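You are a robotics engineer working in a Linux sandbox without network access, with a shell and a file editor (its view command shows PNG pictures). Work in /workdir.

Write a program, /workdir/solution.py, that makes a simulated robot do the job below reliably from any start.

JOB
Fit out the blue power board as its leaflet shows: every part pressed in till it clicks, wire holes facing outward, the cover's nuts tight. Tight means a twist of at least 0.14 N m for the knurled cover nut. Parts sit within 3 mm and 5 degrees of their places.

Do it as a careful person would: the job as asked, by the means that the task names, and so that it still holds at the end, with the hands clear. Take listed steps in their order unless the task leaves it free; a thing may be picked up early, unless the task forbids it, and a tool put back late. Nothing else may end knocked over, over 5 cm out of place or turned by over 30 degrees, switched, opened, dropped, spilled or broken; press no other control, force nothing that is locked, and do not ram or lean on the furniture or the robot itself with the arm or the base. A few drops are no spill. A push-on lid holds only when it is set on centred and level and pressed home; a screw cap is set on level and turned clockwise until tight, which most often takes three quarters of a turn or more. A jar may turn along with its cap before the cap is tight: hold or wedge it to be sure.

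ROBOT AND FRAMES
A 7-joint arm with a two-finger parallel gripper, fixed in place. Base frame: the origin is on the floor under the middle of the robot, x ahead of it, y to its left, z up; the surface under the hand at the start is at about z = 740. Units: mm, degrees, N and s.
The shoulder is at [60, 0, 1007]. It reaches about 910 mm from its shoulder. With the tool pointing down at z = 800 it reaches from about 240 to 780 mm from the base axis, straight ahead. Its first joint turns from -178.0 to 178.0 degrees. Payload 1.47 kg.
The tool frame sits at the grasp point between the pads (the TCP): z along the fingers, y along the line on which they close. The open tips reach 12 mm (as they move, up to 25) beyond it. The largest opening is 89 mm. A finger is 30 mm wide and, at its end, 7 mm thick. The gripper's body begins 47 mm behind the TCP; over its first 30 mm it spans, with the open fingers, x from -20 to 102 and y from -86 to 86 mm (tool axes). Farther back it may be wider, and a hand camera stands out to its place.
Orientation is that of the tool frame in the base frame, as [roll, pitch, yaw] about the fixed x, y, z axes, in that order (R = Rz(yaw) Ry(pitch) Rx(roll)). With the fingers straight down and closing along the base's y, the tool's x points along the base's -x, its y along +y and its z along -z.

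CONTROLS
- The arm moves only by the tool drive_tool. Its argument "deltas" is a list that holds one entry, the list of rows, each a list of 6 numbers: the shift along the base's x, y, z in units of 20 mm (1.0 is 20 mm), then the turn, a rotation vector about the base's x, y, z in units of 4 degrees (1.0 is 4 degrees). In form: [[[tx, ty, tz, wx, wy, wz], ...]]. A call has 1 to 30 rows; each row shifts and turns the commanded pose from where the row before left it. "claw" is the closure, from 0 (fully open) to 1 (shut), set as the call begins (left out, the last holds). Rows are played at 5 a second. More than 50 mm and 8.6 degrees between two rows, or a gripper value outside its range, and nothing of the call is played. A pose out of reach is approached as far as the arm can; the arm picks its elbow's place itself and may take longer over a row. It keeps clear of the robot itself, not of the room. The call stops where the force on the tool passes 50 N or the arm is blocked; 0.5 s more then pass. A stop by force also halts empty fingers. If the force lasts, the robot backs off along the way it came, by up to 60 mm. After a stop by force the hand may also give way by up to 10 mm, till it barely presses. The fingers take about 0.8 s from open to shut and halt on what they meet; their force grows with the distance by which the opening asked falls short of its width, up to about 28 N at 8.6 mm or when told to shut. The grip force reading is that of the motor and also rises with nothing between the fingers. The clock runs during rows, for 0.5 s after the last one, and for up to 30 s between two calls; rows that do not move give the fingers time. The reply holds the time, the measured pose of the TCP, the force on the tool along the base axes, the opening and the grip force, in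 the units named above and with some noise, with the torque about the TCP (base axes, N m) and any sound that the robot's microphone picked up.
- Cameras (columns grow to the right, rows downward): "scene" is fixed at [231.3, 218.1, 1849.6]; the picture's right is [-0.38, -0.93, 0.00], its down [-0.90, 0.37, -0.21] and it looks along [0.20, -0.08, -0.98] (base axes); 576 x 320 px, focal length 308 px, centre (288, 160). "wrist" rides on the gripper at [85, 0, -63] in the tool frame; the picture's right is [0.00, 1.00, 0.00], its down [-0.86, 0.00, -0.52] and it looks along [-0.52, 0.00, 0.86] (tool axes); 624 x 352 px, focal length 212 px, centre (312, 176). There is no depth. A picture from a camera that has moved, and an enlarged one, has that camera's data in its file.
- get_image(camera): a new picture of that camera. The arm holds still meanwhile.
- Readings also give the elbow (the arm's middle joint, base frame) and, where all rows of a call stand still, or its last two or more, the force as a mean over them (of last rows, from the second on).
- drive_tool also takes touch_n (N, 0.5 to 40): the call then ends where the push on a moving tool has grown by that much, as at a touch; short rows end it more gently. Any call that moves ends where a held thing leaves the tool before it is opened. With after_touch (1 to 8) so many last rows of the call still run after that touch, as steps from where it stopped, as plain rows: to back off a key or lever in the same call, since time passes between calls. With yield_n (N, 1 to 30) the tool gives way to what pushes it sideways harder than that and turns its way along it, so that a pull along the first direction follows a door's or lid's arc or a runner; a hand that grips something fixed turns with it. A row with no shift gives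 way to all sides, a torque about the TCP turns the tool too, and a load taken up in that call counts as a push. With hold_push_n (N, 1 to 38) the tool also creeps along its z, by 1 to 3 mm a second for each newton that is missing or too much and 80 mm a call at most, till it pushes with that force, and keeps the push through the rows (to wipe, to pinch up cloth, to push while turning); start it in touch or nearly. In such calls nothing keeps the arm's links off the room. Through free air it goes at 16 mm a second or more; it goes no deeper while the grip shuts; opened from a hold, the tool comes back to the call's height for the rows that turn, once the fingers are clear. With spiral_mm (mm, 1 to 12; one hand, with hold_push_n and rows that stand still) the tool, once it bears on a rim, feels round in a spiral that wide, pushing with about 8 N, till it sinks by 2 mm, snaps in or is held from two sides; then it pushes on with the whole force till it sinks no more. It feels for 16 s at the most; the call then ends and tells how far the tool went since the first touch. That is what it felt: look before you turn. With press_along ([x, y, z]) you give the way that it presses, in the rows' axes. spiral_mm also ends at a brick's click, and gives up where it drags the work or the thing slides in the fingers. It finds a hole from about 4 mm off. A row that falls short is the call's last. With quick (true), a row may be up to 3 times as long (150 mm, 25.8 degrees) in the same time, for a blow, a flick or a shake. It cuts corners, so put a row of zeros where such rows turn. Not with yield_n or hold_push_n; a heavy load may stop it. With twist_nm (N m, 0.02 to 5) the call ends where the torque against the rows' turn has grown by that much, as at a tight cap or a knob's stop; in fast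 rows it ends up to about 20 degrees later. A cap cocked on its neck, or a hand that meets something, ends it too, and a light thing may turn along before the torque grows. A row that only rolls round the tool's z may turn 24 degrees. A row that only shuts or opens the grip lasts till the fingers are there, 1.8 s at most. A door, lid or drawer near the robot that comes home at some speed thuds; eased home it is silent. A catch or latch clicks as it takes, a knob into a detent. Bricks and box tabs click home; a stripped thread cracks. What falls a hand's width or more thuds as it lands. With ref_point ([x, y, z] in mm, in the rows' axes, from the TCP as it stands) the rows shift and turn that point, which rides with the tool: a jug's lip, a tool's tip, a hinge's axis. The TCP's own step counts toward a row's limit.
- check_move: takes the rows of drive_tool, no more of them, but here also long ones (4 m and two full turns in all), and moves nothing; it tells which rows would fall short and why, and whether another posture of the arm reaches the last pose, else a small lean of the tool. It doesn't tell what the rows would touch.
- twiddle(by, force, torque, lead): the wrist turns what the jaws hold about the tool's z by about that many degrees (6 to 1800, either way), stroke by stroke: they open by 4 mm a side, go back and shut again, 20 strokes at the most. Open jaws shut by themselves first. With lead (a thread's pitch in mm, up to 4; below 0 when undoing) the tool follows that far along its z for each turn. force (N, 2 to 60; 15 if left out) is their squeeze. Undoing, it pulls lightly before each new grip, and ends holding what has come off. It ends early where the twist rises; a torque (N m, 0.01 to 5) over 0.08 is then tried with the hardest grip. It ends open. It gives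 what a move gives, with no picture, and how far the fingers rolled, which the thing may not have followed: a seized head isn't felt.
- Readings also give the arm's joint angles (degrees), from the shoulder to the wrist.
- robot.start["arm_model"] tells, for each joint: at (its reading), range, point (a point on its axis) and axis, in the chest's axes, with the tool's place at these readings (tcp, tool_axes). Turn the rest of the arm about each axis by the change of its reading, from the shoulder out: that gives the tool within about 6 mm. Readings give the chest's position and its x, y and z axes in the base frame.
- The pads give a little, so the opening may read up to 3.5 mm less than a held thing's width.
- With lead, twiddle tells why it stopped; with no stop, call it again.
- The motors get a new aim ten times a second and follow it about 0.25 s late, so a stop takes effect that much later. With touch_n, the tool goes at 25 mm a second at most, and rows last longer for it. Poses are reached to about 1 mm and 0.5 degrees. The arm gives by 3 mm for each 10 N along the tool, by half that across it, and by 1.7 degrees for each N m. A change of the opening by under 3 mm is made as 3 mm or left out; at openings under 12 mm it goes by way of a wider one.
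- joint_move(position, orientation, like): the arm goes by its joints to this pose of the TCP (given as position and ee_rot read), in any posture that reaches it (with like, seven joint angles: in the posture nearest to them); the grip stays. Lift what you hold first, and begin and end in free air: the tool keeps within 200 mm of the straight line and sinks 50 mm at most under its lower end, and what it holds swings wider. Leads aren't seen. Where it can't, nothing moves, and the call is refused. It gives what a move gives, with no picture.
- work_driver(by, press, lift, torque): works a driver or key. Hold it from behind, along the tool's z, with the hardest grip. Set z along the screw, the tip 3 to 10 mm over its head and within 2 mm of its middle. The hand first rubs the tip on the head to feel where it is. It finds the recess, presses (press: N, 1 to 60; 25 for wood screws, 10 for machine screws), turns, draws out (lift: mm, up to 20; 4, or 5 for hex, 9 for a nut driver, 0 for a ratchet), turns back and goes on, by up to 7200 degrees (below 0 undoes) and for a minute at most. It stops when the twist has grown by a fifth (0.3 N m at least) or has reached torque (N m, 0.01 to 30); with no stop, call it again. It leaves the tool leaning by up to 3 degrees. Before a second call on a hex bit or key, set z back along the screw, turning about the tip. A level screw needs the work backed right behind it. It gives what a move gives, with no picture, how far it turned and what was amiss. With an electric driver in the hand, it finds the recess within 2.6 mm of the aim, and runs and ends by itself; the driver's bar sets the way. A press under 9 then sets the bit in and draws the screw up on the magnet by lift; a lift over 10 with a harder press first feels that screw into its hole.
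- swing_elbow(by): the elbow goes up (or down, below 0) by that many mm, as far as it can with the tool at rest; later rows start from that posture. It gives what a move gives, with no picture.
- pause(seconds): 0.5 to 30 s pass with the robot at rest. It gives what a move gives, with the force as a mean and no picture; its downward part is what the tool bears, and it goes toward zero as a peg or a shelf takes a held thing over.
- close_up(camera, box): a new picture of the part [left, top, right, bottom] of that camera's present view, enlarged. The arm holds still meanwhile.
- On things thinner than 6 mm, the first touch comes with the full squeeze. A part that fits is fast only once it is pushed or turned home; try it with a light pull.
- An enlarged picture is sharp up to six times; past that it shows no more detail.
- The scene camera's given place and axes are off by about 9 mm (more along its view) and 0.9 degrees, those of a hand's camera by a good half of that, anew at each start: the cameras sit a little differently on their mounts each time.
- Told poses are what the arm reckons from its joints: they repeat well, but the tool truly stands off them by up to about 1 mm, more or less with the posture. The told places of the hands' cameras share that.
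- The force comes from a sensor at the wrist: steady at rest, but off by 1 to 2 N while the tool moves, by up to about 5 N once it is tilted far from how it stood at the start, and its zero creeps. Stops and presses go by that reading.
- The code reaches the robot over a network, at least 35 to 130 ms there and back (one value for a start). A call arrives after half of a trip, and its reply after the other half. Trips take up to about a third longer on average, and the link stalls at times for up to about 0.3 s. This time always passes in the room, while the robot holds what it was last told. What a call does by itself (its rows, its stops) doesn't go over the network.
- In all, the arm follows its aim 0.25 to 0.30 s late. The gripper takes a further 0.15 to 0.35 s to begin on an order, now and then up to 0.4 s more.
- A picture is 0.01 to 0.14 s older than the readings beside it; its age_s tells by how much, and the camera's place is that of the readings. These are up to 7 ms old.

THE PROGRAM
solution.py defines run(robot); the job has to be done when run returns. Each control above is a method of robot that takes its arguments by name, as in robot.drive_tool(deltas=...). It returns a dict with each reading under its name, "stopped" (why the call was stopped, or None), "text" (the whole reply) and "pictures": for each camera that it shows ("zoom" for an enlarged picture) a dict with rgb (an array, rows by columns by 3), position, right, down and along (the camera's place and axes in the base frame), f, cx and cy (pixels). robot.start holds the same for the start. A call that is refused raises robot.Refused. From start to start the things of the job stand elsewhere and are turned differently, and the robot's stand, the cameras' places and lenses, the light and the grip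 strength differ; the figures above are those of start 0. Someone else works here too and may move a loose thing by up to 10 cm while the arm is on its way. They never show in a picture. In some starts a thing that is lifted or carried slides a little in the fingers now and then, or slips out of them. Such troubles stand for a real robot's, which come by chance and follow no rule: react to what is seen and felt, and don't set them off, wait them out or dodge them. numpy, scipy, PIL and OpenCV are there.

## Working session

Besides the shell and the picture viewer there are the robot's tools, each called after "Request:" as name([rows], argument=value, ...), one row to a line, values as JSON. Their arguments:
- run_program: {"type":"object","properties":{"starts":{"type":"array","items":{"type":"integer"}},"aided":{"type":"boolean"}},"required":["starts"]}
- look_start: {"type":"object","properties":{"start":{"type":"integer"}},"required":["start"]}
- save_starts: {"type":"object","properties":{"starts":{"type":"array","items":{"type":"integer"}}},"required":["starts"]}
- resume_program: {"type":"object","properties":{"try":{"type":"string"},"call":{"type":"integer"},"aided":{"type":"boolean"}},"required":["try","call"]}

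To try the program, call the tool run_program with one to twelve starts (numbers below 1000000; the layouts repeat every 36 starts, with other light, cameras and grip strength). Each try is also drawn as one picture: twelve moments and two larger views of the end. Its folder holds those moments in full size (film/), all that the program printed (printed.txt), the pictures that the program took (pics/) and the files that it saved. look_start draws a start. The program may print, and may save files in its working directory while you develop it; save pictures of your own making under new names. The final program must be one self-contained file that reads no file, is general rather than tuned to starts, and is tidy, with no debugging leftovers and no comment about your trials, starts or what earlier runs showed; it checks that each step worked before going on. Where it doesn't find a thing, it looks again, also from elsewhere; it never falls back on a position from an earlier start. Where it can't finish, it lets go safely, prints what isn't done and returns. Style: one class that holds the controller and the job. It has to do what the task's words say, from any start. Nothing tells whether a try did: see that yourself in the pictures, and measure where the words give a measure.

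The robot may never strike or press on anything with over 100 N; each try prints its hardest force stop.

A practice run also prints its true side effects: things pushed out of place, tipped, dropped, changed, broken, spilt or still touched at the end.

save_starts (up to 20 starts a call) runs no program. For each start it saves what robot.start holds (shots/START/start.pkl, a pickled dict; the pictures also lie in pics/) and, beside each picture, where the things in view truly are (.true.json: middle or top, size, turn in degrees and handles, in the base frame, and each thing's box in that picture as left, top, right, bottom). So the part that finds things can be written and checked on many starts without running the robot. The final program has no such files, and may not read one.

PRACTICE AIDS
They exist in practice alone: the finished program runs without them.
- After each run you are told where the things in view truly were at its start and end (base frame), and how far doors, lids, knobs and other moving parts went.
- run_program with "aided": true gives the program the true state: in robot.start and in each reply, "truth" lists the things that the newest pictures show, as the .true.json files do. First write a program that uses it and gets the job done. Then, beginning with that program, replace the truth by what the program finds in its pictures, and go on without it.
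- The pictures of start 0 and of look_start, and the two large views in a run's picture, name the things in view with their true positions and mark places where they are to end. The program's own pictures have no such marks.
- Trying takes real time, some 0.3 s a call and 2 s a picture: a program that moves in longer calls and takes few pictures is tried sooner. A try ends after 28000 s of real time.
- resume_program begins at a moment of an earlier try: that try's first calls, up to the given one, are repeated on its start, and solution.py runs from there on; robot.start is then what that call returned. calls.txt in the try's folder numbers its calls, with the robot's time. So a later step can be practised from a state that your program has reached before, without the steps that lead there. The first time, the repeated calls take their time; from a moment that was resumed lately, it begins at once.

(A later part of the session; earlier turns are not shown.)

```bash
cd /workdir; sed -n 1,620p dev/src/m_control.py
```

```text
# ---------------------------------------------------------------- the robot at work

WIDEST = 88.8  # the jaws' largest opening
CRUISE = 75    # how high above the table the hand travels
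TIGHT = 0.2    # the twist that the nuts are given, in N m
GO_ON = False
ROUNDS = 20    # how often a part is gone for
RISKY = 6.5    # a grasp that costs more is put off till the part has been drawn into the open


class Trouble(Exception):
    """A step didn't work out; it may be tried again."""


class BoardFitter:
    """The controller and the job."""

    def __init__(self, robot):
        self.robot = robot
        self.arm = arm_record(robot.start)
        self.hold, self.zero, self.clicks = None, np.zeros(3), 0
        self.note(robot.start)
        self.lens = robot.start["pictures"]["wrist"]
        self.mount = self.told = inverse(self.tool) @ camera_pose(self.lens)
        self.mount_quality, self.levelled, self.cast, self.first_views = 0.0, 0, None, []
        self.fixtures = [Record(name=name, shape=shape, colour=None, frame=None) for name, shape in
                         (("board", BOARD), ("small tray", SMALL_TRAY), ("relay tray", RELAY_TRAY))]
        self.board, self.steps = self.fixtures[0], job_parts()
        self.parts = [part for step in self.steps for part in step]
        self.foreign, self.stale = np.zeros((EXTENT / 4).astype(int), np.float32), True
        self.board_doubted = False

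    def things(self, *absent):
        """The known things on the table."""
        return [thing for thing in self.fixtures + self.parts
                if thing.frame is not None and not any(thing is other for other in absent)]

    def scene(self, *absent):
        """What the planners need to know."""
        return Record(arm=self.arm, joints=self.joints, fixtures=self.fixtures,
                      terrain=make_terrain(self.things(*absent), self.foreign))

    # ------------------------------------------------------------ moving

    def note(self, reply):
        self.reply = reply
        self.tool = pose(reply["position"], Rotation.from_euler("xyz", reply["ee_rot"], degrees=True).as_matrix())
        self.joints = np.array(reply["joint angles"], float)
        self.opening = float(reply["grip_width"])
        self.force = np.array(reply.get("mean force", reply["wrist_force"]), float) - self.zero
        self.clicks += "heard: snap" in reply.get("text", "")
        if self.hold and self.opening < max(1.5, self.hold.width - 8):
            self.hold, self.stale = None, True
            raise Trouble("it slipped out of the fingers")
        return reply

    def play(self, rows, **options):
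        """Plays rows given in mm and degrees."""
        rows = np.array(rows, float).reshape(-1, 6) / (20, 20, 20, 4, 4, 4)
        return self.note(self.robot.drive_tool(deltas=[rows.tolist()], **options))

    def line(self, target, pace=30.0, rest=0, **options):
        """Goes straight to a pose, by pace mm a row at most; tells whether it got through."""
        way = np.r_[target[:3, 3] - self.tool[:3, 3], turn_vector(target[:3, :3] @ self.tool[:3, :3].T)]
        count = int(max(1, np.ceil(length(way[:3]) / pace), np.ceil(length(way[3:]) / 7)))
        rows = [way / count] * count + [np.zeros(6)] * rest
        for first in range(0, len(rows), 30):
            if self.play(rows[first:first + 30], **options)["stopped"]:
                return False
        return True

    def shift(self, way, pace=30.0, **options):
        return self.line(shifted(self.tool, way), pace, **options)

    def settle(self, target, within=0.35, tries=4):
        """Makes up for what the arm falls short of a pose close by."""
        for _ in range(tries):
            off, turned = gap(self.tool, target)
            if off < within and turned < 0.5:
                break
            self.line(target, 10)

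    def grip(self, opening):
        if abs(opening - self.opening) > 1.5:
            self.play(np.zeros((4, 6)), claw=float(np.clip(1 - opening / WIDEST, 0, 1)))

    def let_go(self, play):
        """Opens the jaws by so much; the part that they held is then where they had it."""
        hold, self.hold = self.hold, None
        hold.part.frame, hold.part.failed = self.tool @ hold.frame, []
        self.grip(max(hold.width + play, 13))

    def touch(self, target, force, pace=2.0):
        """Goes from free air toward a pose; if it meets something, it eases off till it hardly presses
        and says so."""
        self.zero = self.zero + self.force
        if self.line(target, pace, touch_n=force):
            return False
        self.play(np.zeros((3, 6)))
        self.play([np.r_[0, 0, 0.3 * max(0, self.force[2]) + 0.4, 0, 0, 0], np.zeros(6), np.zeros(6)])
        return True

    def push(self, height, rim, limit):
        """Presses down in steps, giving way to the sides, till a click, the limit of force, or until
        height() says that it is down. Above the height rim it presses gently."""
        first, sent, clicks = self.tool[:3, 3], np.zeros(3), self.clicks
        for _ in range(24):
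            step = np.r_[0.2 * self.force[:2] * (self.force[2] > 2), -1.9]
            self.play([np.r_[step, 0, 0, 0], np.zeros(6), np.zeros(6)])
            sent += step
            if self.clicks > clicks or height() < -2.5 or self.force[2] > (limit if height() < rim else min(limit, 13)):
                break
        self.play([np.r_[0.9 * (self.tool[:3, 3] - first - sent), 0, 0, 0], np.zeros(6), np.zeros(6)])

    def swing(self, target, joints):
        """Goes to a pose by the joints; where that is refused, along the same curve in rows."""
        angles = Rotation.from_matrix(target[:3, :3]).as_euler("xyz", degrees=True)
        try:
            self.note(self.robot.joint_move(position=target[:3, 3].tolist(), orientation=angles.tolist(),
                                            like=joints.tolist()))
        except self.robot.Refused:
            curve = forward(self.arm, np.linspace(self.joints, joints, int(np.abs(joints - self.joints).max() / 2) + 3))[0]
            curve[0], curve[-1] = self.tool, target
            rows = np.c_[np.diff(curve[:, :3, 3], axis=0),
                         turn_vector(curve[1:, :3, :3] @ np.swapaxes(curve[:-1, :3, :3], 1, 2))]
            for first in range(0, len(rows), 30):
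                if self.play(rows[first:first + 30])["stopped"]:
                    break
        if self.reply["stopped"] or gap(self.tool, target)[0] > 25:
            self.stale = True
            raise Trouble("the arm was stopped on its way")

    def load(self):
        """The corners of what the hand holds, in the tool's frame."""
        return carry(self.hold.frame, self.hold.part.shape.corners) if self.hold else np.zeros((0, 3))

    def rise(self, scene):
        """Takes the hand up and out into the open."""
        for stop in way_out(scene, self.tool, self.opening, self.load(), CRUISE):
            if gap(self.tool, stop)[0] > 4:
                self.line(stop)

    def travel(self, target):
        """Goes to a pose over everything that is in the way, and comes down to it with care."""
        scene = self.scene()
        self.rise(scene)
        scene.joints = self.joints
        above, outside = way_out(scene, target, self.opening, self.load(), CRUISE)
        route = route_to(scene, outside, self.opening, self.load())
        for joints in route:
            self.swing(outside if joints is route[-1] else forward(self.arm, joints[None])[0][0], joints)
        if gap(outside, above)[0] > 1:
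            self.line(above)
        if gap(above, target)[0] > 1 and not self.line(target, 5, touch_n=7):
            self.stale = True
            raise Trouble("the hand met something on its way down")

    # ------------------------------------------------------------ seeing

    def picture(self, point=None, zoom=1.0):
        """A view of the hand camera, enlarged about a point."""
        if zoom <= 1:
            picture = self.robot.get_image(camera="wrist")["pictures"]["wrist"]
        else:
            size = np.array(self.lens["rgb"].shape[1::-1])
            local = carry(inverse(self.tool @ self.mount), point)
            middle = local[:2] / local[2] * self.lens["f"] + (self.lens["cx"], self.lens["cy"])
            span = np.round(size / zoom)
            corner = np.clip(np.round(middle - span / 2), 0, size - span)
            box = [int(value) for value in (*corner, *(corner + span))]
            picture = self.robot.close_up(camera="wrist", box=box)["pictures"]["zoom"]
        return make_view(picture, self.opening, self.tool, self.mount)


    def look(self, point, radius, *absent):
        """A view of what lies within radius of a point, with the known things marked in it."""
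        depth = carry(inverse(self.tool @ self.mount), point)[2]
        view = self.picture(point, min(6, self.lens["cy"] * depth / self.lens["f"] / radius))
        return add_backdrop(add_colours(view, *self.cast), self.things(*absent))

    def look_around(self, point, size, radius, distance, *absent):
        """Views of a thing of about this size from three sides."""
        self.rise(self.scene())
        self.grip(WIDEST)
        views = []
        for tool in viewpoints(self.scene(*absent), self.mount, point, size, distance, 3):
            self.travel(tool)
            views.append(self.look(point, radius, *absent))
        if not views:
            raise Trouble("there is no place to look from")
        return views

    def calibrate(self, tool):
        """Finds the camera's true place on the hand, from how it sees the fingers."""
        self.travel(tool)
        views = []
        for opening in (16, 50, WIDEST):
            self.grip(opening)
            views.append(self.picture(carry(self.tool, Z * 10), 2.2 if opening > 60 else 3.5))
        mount, quality = fit_mount(views, self.told)
        if quality > self.mount_quality:
            self.mount, self.mount_quality = mount, quality

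    def survey(self, aside=0):
        """Looks over the whole table, and finds the board, the trays, the parts and what else is there."""
        if self.cast is None:
            self.calibrate(pose((520, 0, TABLE + 160), DOWN))
        self.rise(self.scene())
        self.grip(WIDEST)
        views = []
        for eye, point, yaw in survey_stations(aside):
            self.travel(viewing_pose(self.mount, eye, point, yaw))
            views.append(self.picture(point, 2))
        self.cast = self.cast or colour_cast(views)
        shifted_fixtures = self.find_fixtures([add_colours(view, *self.cast) for view in views])
        self.find_parts(views, [] if aside else self.first_views)
        if not self.first_views and self.mount_quality < 0.92:
            spot = free_spots(self.scene())[0][0]
            self.calibrate(pose(spot + turn(Z * bearing_of(spot)) @ (85, 0, 105), hand_down(bearing_of(spot))))
        self.first_views = self.first_views or views
        for fixture in shifted_fixtures:
            self.measure_fixture(fixture)
        self.stale = False

    def find_fixtures(self, views):
        """Finds the board and the trays; returns those that aren't where they were."""
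        filled, news = mosaic(views, lambda view: ~view.bare, 4, TABLE + 6)[0][..., 0], []
        for fixture in self.fixtures:
            frame = find_fixture(views, filled, 4, fixture.shape)
            if frame is not None and (fixture.frame is None or not same_place(fixture, frame)):
                self.put_fixture(fixture, frame)
                news.append(fixture)
        if self.board.frame is None:
            raise Trouble("the board isn't to be seen")
        return news

    def put_fixture(self, fixture, frame):
        fixture.frame = frame
        for part in self.parts:
            if part.fitted:
                part.frame = self.board.frame @ part.seat

    def measure_fixture(self, fixture):
        """The exact pose of the board or a tray, and which way round it lies."""
        views = self.look_around(fixture.frame[:3, 3] + Z * 25, 30, 125, 260, fixture)
        fits = [fit_fixture(views, fixture.shape, fixture.frame @ flat_pose(0, 0, 0, yaw)) for yaw in (0, 180)]
        frame, share = max(fits, key=lambda fit: fit[1])
        if share < 0.3:
            self.stale = True
            raise Trouble(f"the {fixture.name} isn't where it was seen")
        self.put_fixture(fixture, flat_pose(*frame[:2, 3], TABLE, yaw_of(frame)))

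    def find_parts(self, views, older):
        """Keeps the loose parts that are where they were, and looks for the others, first where the
        views differ from older ones. Then it maps what else is there."""
        def mark_known():
            for view in views:
                add_backdrop(view, [thing for thing in self.things() if thing.shape is not COVER or thing.fitted])

        loose = [part for part in self.parts if not part.fitted and part.shape is not COVER]
        last = [part.frame for part in loose]
        for part in loose:
            part.frame = None
        mark_known()
        for part, frame in zip(loose, last):
            if frame is not None and still_there(views, part, frame):
                part.frame = frame
        mark_known()
        heights = carve(views)
        big, fence = bulky(heights), out_of_bounds(strangers(heights, self.things()))
        usual, flat = big | footprint([self.board], 0), np.zeros(big.shape)
        passes = [(signs_of, 0.85, usual, flat), (signs_of, 0.33, usual, flat), (signs_of, 0.33, big, flat),
                  (signs_of, 0.3, ndimage.binary_erosion(big, iterations=5), flat)]
        for view, old in zip(views, older):
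            add_changes(view, old)
        if older:
            passes.insert(0, (new_signs_of, 0.2, flat > 0, self.scene().terrain.wide))
        for signs, least, shunned, ground in passes:
            missing = [part for part in loose if part.frame is None]
            if missing:
                known = [part for part in self.parts if part.frame is not None]
                take_stock(views, missing, known, signs, least, shunned | fence, ground)
                mark_known()
        for part in self.parts:
            if part.shape is COVER and not part.fitted:
                part.frame = find_cover(views)
            if part.frame is None:
                part.refuted = []
        self.foreign = strangers(carve(views), self.things())

    def lose(self, part, why):
        """Gives up what was known of a part's place."""
        part.refuted.append(carry(part.frame, part.shape.middle))
        part.frame, self.stale = None, True
        raise Trouble(why)

    def inspect(self, part):
        """Finds a loose part's exact pose from close by, and makes sure that it is the right one."""
        shape = part.shape
        for _ in range(2):
            middle = carry(part.frame, shape.middle)
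            if shape is COVER:
                views = self.look_around(middle, 20, 115, 240, part)
                found = match_cover(views, part.frame)
< truncated lines 305-314 >
...r in self.parts if not other.fitted])
            if twin is not part:
                elsewhere, twin.frame = twin.frame, found.frame
                if elsewhere is None or any(within(twin.shape, elsewhere, place, 5) for place in part.refuted):
                    self.lose(part, f"that is the {twin.name}")
                part.refuted.append(carry(found.frame, shape.middle))
                part.frame = elsewhere
                raise Trouble(f"that is the {twin.name}")
        middle, lowest = carry(found.frame, shape.middle), carry(found.frame, shape.corners)[:, 2].min() - TABLE
        near = length(table_grid(4, 0)[..., :2] - middle[:2]) < shape.radius + 25
        if lowest > 8 and not footprint(self.things(part), 0)[cells(near, middle)]:
            self.foreign[near & (self.foreign < 40)] = lowest
        part.frame = on_support(shape, found.frame, self.scene(part).terrain)
        if abs(lowest) < 1.8 and shape is not COVER:
            self.level_camera(part.frame[2, 3] - found.frame[2, 3])

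    def level_camera(self, sunk):
        """Corrects the camera's place, so that on the whole things are seen neither in nor over the table."""
        self.levelled += 1
        self.mount = shifted(self.mount, -Z * sunk / (self.levelled + 2))

    def see_hold(self, *views):
        """Finds how the held part sits in the fingers; it may have slid."""
        hold = self.hold
        frame, share = match_held(views, hold.part.shape, hold.frame)
        if share > 0.22:
            hold.frame = frame
        for view in views:
            view.screens.append((view.tool @ hold.frame, hold.part.shape.boxes))
        return share > 0.22

    def look_at_hold(self):
        shape, frame = self.hold.part.shape, self.tool @ self.hold.frame
        if shape is COVER:
            return self.see_hold(*[self.look(carry(frame, (x, 0, 10)), 22) for x in (-87, 87)])
        return self.see_hold(self.look(carry(frame, shape.middle), shape.radius + 8))

    def see_board(self, *views):
        """The board's pose as the arm meets it in this posture."""
        frame, share = match_board(views, self.board.frame)
        if share < 0.27:
            self.stale = self.board_doubted = True
            raise Trouble("the board isn't where it was")
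        if gap(frame, self.board.frame)[0] > 2.5:
            self.put_fixture(self.board, flat_pose(*frame[:2, 3], TABLE, yaw_of(frame)))
        return frame

    # ------------------------------------------------------------ handling

    def pick(self, part, grasp):
        """Takes a part, after a last look at it, and lifts it."""
        part.drags = min(part.drags, 1)
        self.grip(grasp.opening)
        self.travel(shifted(grasp.tool, grasp.up * 40))
        middle = carry(part.frame, part.shape.middle)
        change = last_change(self.look(middle, part.shape.radius + 12, part), part)
        if change is None:
            part.failed.append(grasp.tool)
            raise Trouble("it doesn't look as it did")
        target, part.frame = change @ grasp.tool, change @ part.frame
        self.line(shifted(target, grasp.up * 24), 8, touch_n=6)
        self.settle(shifted(target, grasp.up * 24))
        room = hand_room(self.scene(part).terrain, grasp.tool, (grasp.width, grasp.opening))
        if self.touch(shifted(target, grasp.up * (-2.4 if room < 1.2 else 0)), 2.5):
            error = self.tool[2, 3] - 0.4 - (target[2, 3] - room)
            target = shifted(target, Z * error * (abs(error) < 1.5 and room < 1.2))
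        else:
            self.line(target, 4)
        if (self.tool[:3, 3] - target[:3, 3]) @ grasp.up < 2.5:
            self.grip(0)
        if abs(self.opening - grasp.width + 0.5) > (2.6 if grasp.width > 8 else 2.2):
            part.failed.append(grasp.tool)
            self.grip(grasp.opening)
            self.shift(grasp.up * 40)
            raise Trouble("the jaws didn't get it")
        frame = inverse(self.tool) @ target @ grasp.held
        frame[1, 3] = grasp.held[1, 3]
        self.hold, part.frame = Record(part=part, frame=frame, width=self.opening), None
        self.shift(grasp.up * 10, 5)
        self.shift(grasp.up * 35, 18)
        self.look_at_hold()

    def draw(self, part, drag):
        """Draws a part over what it lies on, by its top, with the shut fingers."""
        part.drags += 1
        self.grip(0)
        self.travel(shifted(drag.tool, Z * 14))
        self.settle(shifted(drag.tool, Z * 14))
        if not self.touch(shifted(drag.tool, Z * -3), 2):
            raise Trouble("the fingers didn't meet it")
        count = int(length(drag.way) / 2.5)
        self.play([np.zeros(6)] * 2 + [np.r_[drag.way / count, 0, 0, 0]] * count, hold_push_n=3, press_along=[0, 0, -1])
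        self.shift(Z * 35, 12)
        part.frame, part.failed = shifted(part.frame, 0.7 * drag.way), []
        for fixture in self.fixtures:
            if fixture.frame is not None and (np.abs(carry(inverse(fixture.frame), drag.tool[:3, 3])[:2])
                                              < np.array(fixture.shape.size) / 2 + 30).all():
                self.measure_fixture(fixture)

    def put_down(self):
        """Sets the held part down, as near to upright as this hold allows."""
        hold, scene = self.hold, self.scene()
        shape = hold.part.shape
        ways = sorted(resting_ways(shape, hold.frame[None], hold.width), key=lambda way: way[2][0] + 20 * ~way[3][0])
        for purpose, up in [way[:2] for way in ways] + [(FETCH, -hold.frame[2, :3])]:
            frame = place_for(scene, shape, hold.frame, hold.width, up)
            if frame is not None:
                break
        else:
            raise Trouble("there is no room to put it down")
        hold.part.aims.append(purpose)
        self.travel(shifted(frame, Z * 22) @ inverse(hold.frame))
        self.look_at_hold()
        target = frame @ inverse(hold.frame)
        self.line(shifted(target, Z * 12), 5)
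        self.settle(shifted(target, Z * 12))
        self.touch(shifted(target, Z * -1.5), 1.5, 1.5)
        self.let_go(10)
        self.shift(Z * 35, 12)

    def hover(self, seat, height):
        """Brings the held part over its seat, and returns the seat as the camera sees it from there."""
        hold = self.hold
        self.travel(shifted(seat, Z * height) @ inverse(hold.frame))
        if hold.part.shape is COVER:
            self.look_at_hold()
            views = []
        else:
            views = [self.look(seat[:3, 3] + Z * (height - 3), 34, self.board)]
            self.see_hold(*views)
        views.append(self.look(seat[:3, 3], 75 if views else 95, self.board))
        views[-1].screens.append((self.tool @ hold.frame, hold.part.shape.boxes))
        seat = inverse(self.board.frame) @ seat
        seat = self.see_board(*views) @ seat
        self.check_hold(seat)
        return seat

    def check_hold(self, seat):
        """Makes sure that the held part, which may have slid or turned, can still be fitted."""
        hold, scene = self.hold, self.scene()
        tool = shifted(seat, Z * (max(hold.part.shape.caught + 1.5, 6))) @ inverse(hold.frame)
        if not upright(hold.part.shape, hold.frame) or hand_room(scene.terrain, tool, (hold.width,)) < 0:
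            raise Trouble("it has shifted in the fingers")

    def lower_onto(self, seat, clear, rim, deep, limit):
        """Lowers the held part from a clear height to its seat, and feels about for the way in till it
        clicks or gets below the height deep. Above the height rim it is pressed gently."""
        def height():
            return (self.tool @ self.hold.frame)[2, 3] - seat[2, 3]

        tries = [(0, 0, 0), (1.8, 0, 0), (-1.8, 0, 0), (0, 1.6, 0), (0, -1.6, 0), (3.4, 0, 0), (-3.4, 0, 0)]
        if self.hold.part.shape is BUZZER:
            tries[1:1] = [(0, 0, 14), (0, 0, -14)]
        ways, clicks = unit(self.tool[:3, :2].T * (1, 1, 0)), self.clicks
        for aside, across, yaw in tries:
            start = shifted(seat @ flat_pose(0, 0, clear, yaw), (aside, across) @ ways) @ inverse(self.hold.frame)
            self.line(start, 3)
            self.settle(start, 0.4, 3)
            self.touch(shifted(start, Z * -(clear + 1)), 2.5)
            if self.clicks == clicks:
                self.push(height, rim, limit)
            if self.clicks > clicks or height() < deep:
                return
            self.shift(Z * (clear + 1 - height()), 4)
            self.look_at_hold()
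            self.check_hold(seat)
        self.board_doubted = True
        raise Trouble("it doesn't go in")

    def seated_pose(self, part, seat):
        """A part's pose against its seat, seen from where the hand is, or None if it isn't there."""
        view = self.look(carry(seat, part.shape.body.mean(0)), part.shape.radius + 10, part)
        return match_seated(view, part.shape, seat)

    def press_in(self, part, seat):
        """Presses the held part into its socket, and tells whether it clicked."""
        shape = part.shape
        seat = self.hover(seat, shape.pins + 9)
        clicks = self.clicks
        self.lower_onto(seat, shape.pins + 3.5, shape.pins - 0.6, shape.caught + 1, 21)
        self.let_go(6)
        self.shift(Z * (shape.body[1, 2] + 18), 12)
        return self.clicks > clicks

    def press_home(self, part, seat):
        """Gives a part that stands in its socket the last push, with the shut fingertips."""
        shape, scene = part.shape, self.scene(part)
        top = carry(part.frame, Z * shape.body[1, 2])
        yaws = yaw_of(seat) + np.arange(0, 360, 90) + 90 * (part.colour == "green")
        tools = pose(np.r_[top[:2], seat[2, 3] + shape.body[1, 2] + tip_of(0)], [hand_down(yaw) for yaw in yaws])
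        costs = np.array([0, 1, 0, 1]) + 9 * (hand_room(scene.terrain, tools, (0,)) < 0)
        home = tools[cheapest(scene.arm, scene.terrain, scene.joints, tools, costs) or 0]
        above = shifted(home, Z * (part.frame[2, 3] - seat[2, 3] + 4))
        self.grip(0)
        self.travel(shifted(above, Z * 12))
        self.line(above, 6)
        self.settle(above)
        clicks = self.clicks
        self.touch(home, 2.5)
        if self.clicks == clicks:
            self.push(lambda: self.tool[2, 3] - home[2, 3], 99, 38)
        left = self.tool[2, 3] - home[2, 3]
        self.shift(Z * 25, 12)
        if self.clicks == clicks:
            self.grip(45)
            off = self.seated_pose(part, seat)
            if off is None or off[2, 3] > 0.9 or abs(left) > 1.5:
                raise Trouble("it hasn't clicked home")

    def put_on_cover(self, part, seat):
        """Lowers the held cover over the studs."""
        seat = self.hover(seat, STUD_TOP - COVER_REST - 7)
        self.lower_onto(seat, STUD_TOP - COVER_REST - 10, 1.8, 1.8, 5)
        self.let_go(8)
        self.shift(Z * 35, 12)

    def screw_on(self, part, seat):
        """Slips the held nut onto its stud and turns it till it is tight."""
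        seat = self.hover(seat, STUD_TOP - seat[2, 3] + TABLE + 7)
        self.lower_onto(seat, STUD_TOP - COVER_REST - 15 + 2.5, 9, 9, 7)
        self.let_go(9)
        start = pose(seat[:3, 3] + Z * (5 + tip_of(22)), hand_down(yaw_of(self.tool)))
        tight = 0
        for _ in range(9):
            self.line(start, 3)
            self.settle(start, 0.3)
            stopped = self.note(self.robot.twiddle(by=1440, force=15, torque=TIGHT, lead=0.8))["stopped"]
            tight = tight + 1 if "rose to the torque" in (stopped or "") else 0
            if tight == 2:
                break
        self.shift(Z * 35, 12)
        off = self.seated_pose(part, seat)
        if tight < 2 or off is None or off[2, 3] > 1.8:
            raise Trouble("it isn't tight on the cover")

    # ------------------------------------------------------------ the job

    def make_room(self, part):
        """Moves aside a loose neighbour that keeps the jaws from a part; tells whether there is one."""
        near = sorted((other for other in self.parts if other is not part and other.frame is not None and not other.fitted),
                      key=lambda other: gap(other.frame, part.frame)[0])
        for other in near[:3]:
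            grasp = gap(other.frame, part.frame)[0] < 130 and choose_grasp(self.scene(part, other), part)
            if grasp and grasp.risk < RISKY + 2:
                self.inspect(other)
                grasp = choose_grasp(self.scene(other), other, False)
                if grasp:
                    self.pick(other, grasp)
                    self.put_down()
                    return True
        return False

    def take(self, part, to_fit):
        """Picks a part up or, if it lies awkwardly, makes that easier. Tells whether it is held."""
        scene = self.scene(part)
        grasp = choose_grasp(scene, part, to_fit)
        if grasp is None or grasp.risk > RISKY:
            drag = part.drags < 3 and part.shape is not COVER and choose_drag(scene, part, 3)
            if not drag and (grasp is None or len(part.failed) > 1):
                if self.make_room(part):
                    return False
                drag = part.shape is not COVER and choose_drag(scene, part, -9)
            if drag:
                self.draw(part, drag)
                return False
        if grasp is None:
            raise Trouble("the jaws can't get at it")
        self.pick(part, grasp)
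        return True

    def advance(self, part):
        """Takes a part and fits it or, if it doesn't lie right for that, sets it down better.
        Tells whether it is fitted."""
        for aside in (0, 9, -9):
            if self.stale or part.frame is None:
                self.survey(aside)
        if part.frame is None:
            part.rounds += ROUNDS // 2
            raise Trouble("it isn't to be seen")
        if self.board_doubted:
            self.measure_fixture(self.board)
            self.board_doubted = False
        self.inspect(part)
        for seat in seats_of(part, self.board) if part.shape.pins else []:
            off = inverse(seat) @ part.frame
            if length(off[:2, 3]) < 2.5 and off[2, 3] < part.shape.pins - 0.4 and gap(seat, part.frame)[1] < 12:
                self.press_home(part, seat)
                return True
        to_fit = part.shape is not BUZZER or leaning(part.frame) or part.rounds > 5
        if not self.take(part, to_fit):
            return False
        seat = seat_for(self.scene(), part, self.hold.frame, self.hold.width) if to_fit else None
        if seat is None:
            self.put_down()
            return False
        if part.shape.pins:
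            return self.press_in(part, seat)
        (self.put_on_cover if part.shape is COVER else self.screw_on)(part, seat)
        return True

    def free_hand(self):
        """Puts down whatever the hand holds, and takes the hand up."""
        for _ in range(3):
            try:
                self.rise(self.scene())
                if self.hold:
                    self.put_down()
```

```bash
cd /workdir; sed -n 300,318p dev/src/m_control.py; echo ......; sed -n 612,660p dev/src/m_control.py; cat dev/src/g_x_match.py
```

```text
        for _ in range(2):
            middle = carry(part.frame, shape.middle)
            if shape is COVER:
                views = self.look_around(middle, 20, 115, 240, part)
                found = match_cover(views, part.frame)
            else:
                views = self.look_around(middle, shape.radius, shape.radius + 22, 185, part)
                found = match_closely(views, part, middle)
            if found is None:
                self.lose(part, "it isn't where it was seen")
            part.frame = found.frame
            if length(carry(found.frame, shape.middle) - middle) < 17:
                break
        if shape is not COVER:
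            twin, found = true_identity(views, part, found, [other for other in self.parts if not other.fitted])
            if twin is not part:
                elsewhere, twin.frame = twin.frame, found.frame
                if elsewhere is None or any(within(twin.shape, elsewhere, place, 5) for place in part.refuted):
                    self.lose(part, f"that is the {twin.name}")
......
        return True

    def free_hand(self):
        """Puts down whatever the hand holds, and takes the hand up."""
        for _ in range(3):
            try:
                self.rise(self.scene())
                if self.hold:
                    self.put_down()
                    self.rise(self.scene())
                return
            except (Trouble, self.robot.Refused) as trouble:
                print(f"While freeing the hand: {trouble}")

    def fit(self, part):
        """Goes for a part till it is fitted or has had its rounds."""
        while not part.fitted and part.rounds < ROUNDS:
            part.rounds += 1
            try:
                if self.advance(part):
                    part.fitted, part.frame = True, self.board.frame @ part.seat
            except (Trouble, self.robot.Refused) as trouble:
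                print(f"{part.name}: {trouble}")
                self.free_hand()

    def fit_out(self):
        """Works through the leaflet's steps in their order."""
        for aside in (0, 9, -9):
            try:
                if self.stale:
                    self.survey(aside)
            except (Trouble, self.robot.Refused) as trouble:
                print(f"While looking over the table: {trouble}")
        for step in self.steps * (self.board.frame is not None):
            # The leaning hand needs the next socket empty, and its wrist is freer facing away from the base.
            inward = step[0].shape is FUSE and self.board.frame[:2, 0] @ unit(self.board.frame[:2, 3]) < -0.5
            for part in step[::-1] if inward else step:
                self.fit(part)
            if not all(part.fitted for part in step) and not GO_ON:
                break
        self.free_hand()
        left = [part.name for part in self.parts if not part.fitted]
        print("Not fitted: " + ", ".join(left) if left else "The board is fitted out.")


def run(robot):
    BoardFitter(robot).fit_out()
# ---------------------------------------------------------------- a close look at things

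def same_place(fixture, frame):
    """Whether a new pose of the board or a tray is the old one; a tray's is taken either way round."""
    off, turned = gap(fixture.frame, frame)
    return off < 5 and min(turned, 180 - turned) < 3


def still_there(views, part, frame):
    near = views_of(views, carry(frame, part.shape.middle) + Z * 14, 4)
    if not near:
        return False
    found = refine(near, part.shape, part.colour, frame, spread=(3, 3, 1, 3, 3, 3))
    return plausible(found) and gap(found.frame, frame)[0] < 5


def leaning(frame):
    """Whether the buzzer leans on the table, on its rim and both pins."""
    return 20 < angle_between(frame[:3, 2], Z) < 38 and frame[2, 3] < TABLE + 7.5


def match_closely(views, part, spot):
    """A part's pose near a spot, or None."""
    shape = part.shape
    found = refine(views, shape, part.colour, part.frame)
    for radius in (11, 26):
        found = max(found, match_part(views, shape, part.colour, spot, radius), key=lambda found: found.score)
        if found.share > 0.5 and found.fill > 0.5:
            break
    found = best_turn(views, found)
    found = refine(views, shape, part.colour, found.frame, 1.2)
    if shape is BUZZER and leaning(found.frame):
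        axis = found.frame[:3, 2]
        pins = unit(np.cross(axis, Z))
        found.frame = pose(found.frame[:3, 3], np.c_[pins, np.cross(axis, pins), axis])
    return found if found.share > 0.3 and found.fill > 0.4 and found.score > 20 else None


def true_identity(views, part, found, others):
    """Which of the parts that look alike a found one is, and its match as that one."""
    best = part, found
    if any(part.shape is shape for shape in TERMINALS.values()):
        for other in others:
            more = (other.shape.body[1, 0] - part.shape.body[1, 0]) * (other.colour == part.colour)
            for way in (-1, 1) * bool(1 < abs(more) < 6):
                rival = refine(views, other.shape, other.colour, found.frame @ pose(X * way * more))
                if rival.score > best[1].score + 8:
                    best = other, rival
        return best
    shade = shade_of(views, found)
    alike = [other for other in others if other.shape is part.shape]
    return min(alike, key=lambda other: colour_gap(shade, other.colour) - 0.15 * (other is part)), found


def match_cover(views, frame):
    """The cover's pose on the table, or None."""
    fits = [fit_shape(views, COVER, frame @ flat_pose(x, y, 0, yaw), (4, 3, 2, 1.2, 0.8), (5, 5, 0.3, 0.2, 0.2, 5))
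            for x, y, yaw in ((0, 0, 0), (4, 0, 0), (-4, 0, 0), (0, 3, 0), (0, -3, 0), (0, 0, 3), (0, 0, -3))]
    frame, drift = max(fits, key=lambda fit: edge_support(views, COVER, *fit)[0])
    share = edge_support(views, COVER, frame, drift)[1]
    return Record(frame=frame, share=share) if share > 0.15 else None


def last_change(view, part):
    """The level shift and turn of a part that a view from the grasp's posture shows; None if it is gone."""
    shape, middle = part.shape, carry(part.frame, part.shape.middle)
    frame, _ = fit_shape([view], shape, part.frame, (2.5, 1.6, 1, 0.7, 0.5), (1.5, 1.5, 0.3, 0.7, 0.7, 2))
    if shape is COVER:
        return np.eye(4) if edge_support([view], shape, frame)[1] > 0.1 else None
    found = rate([view], shape, part.colour, frame, np.zeros((1, 3)))
    way = (carry(frame, shape.middle) - middle) * (1, 1, 0)
    if found.share < 0.2 or 0 < found.fill < 0.35 or length(way) > 3.5:
        return None
    spin = turn(Z * turn_vector(frame[:3, :3] @ part.frame[:3, :3].T)[2] * (not shape.radial))
    return pose(middle + way - spin @ middle, spin)


def match_held(views, shape, held):
    """A held part's pose in the tool's frame, and the share of its edges that show. It is taken to
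    have slid far, or turned in the fingers, only where that explains the edges clearly better."""
    tool, fits = views[0].tool, []
    down = -tool[2, :3] * (1, 0, 1)
    pivot = Z * (carry(held, shape.middle)[2])
    for slide in (0 * Z, 1.2 * Z, 2.5 * down, 5 * down, 8 * down, -2.5 * Z):
        for tilt in (0, -3, 3) if shape is COVER else (0, -5, 5, -11, 11, -22, 22):
            spread = (0.7 + 2 * (shape is COVER), 0.4, 0.7, 0.8, 3 if tilt else 0.4, 0.8)
            start = tool @ pose(pivot + slide, turn(Y * tilt)) @ pose(-pivot) @ held
            frame, _ = fit_shape(views, shape, start, (2, 1.4, 1, 0.7, 0.5, 0.4), spread, tool[:3, :3], 0.05)
            share = edge_support(views, shape, frame)[1]
            off = length(carry(frame, shape.middle) - carry(tool @ held, shape.middle))
            doubt = 0.02 * off + (tilt != 0) * (0.02 if shape is COVER else 0.14 + 0.004 * gap(frame, tool @ held)[1])
            fits.append((share - doubt, inverse(tool) @ frame, share))
    return max(fits, key=lambda fit: fit[0])[1:]


def match_board(views, known):
    """The board's pose near a known one, and the share of its edges that show; the last view is wide."""
    fits = []
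    for start in (known, *likely_shifts(views[-1:], BOARD, known, 10, 4)):
        frame, _ = fit_shape(views, BOARD, start, (2.5, 1.6, 1, 0.7, 0.5), (1.5, 1.5, 0.4, 0.2, 0.2, 1.5), slack=0.05)
        fits.append((flat_pose(*frame[:3, 3], yaw_of(frame)), edge_support(views, BOARD, frame)[1]))
    return max(fits, key=lambda fit: fit[1] - 0.012 * gap(fit[0], known)[0])


def match_seated(view, shape, seat):
    """A part's pose against its seat, or None if it isn't in it."""
    fits = [fit_shape([view], shape, shifted(seat, Z * up), (2, 1.5, 1, 0.7, 0.5), (0.3, 0.3, 4, 2, 2, 2))[0] for up in (0, 3, 6)]
    frame = max(fits, key=lambda frame: edge_support([view], shape, frame)[0])
    return inverse(seat) @ frame if edge_support([view], shape, frame)[1] > 0.25 else None
```

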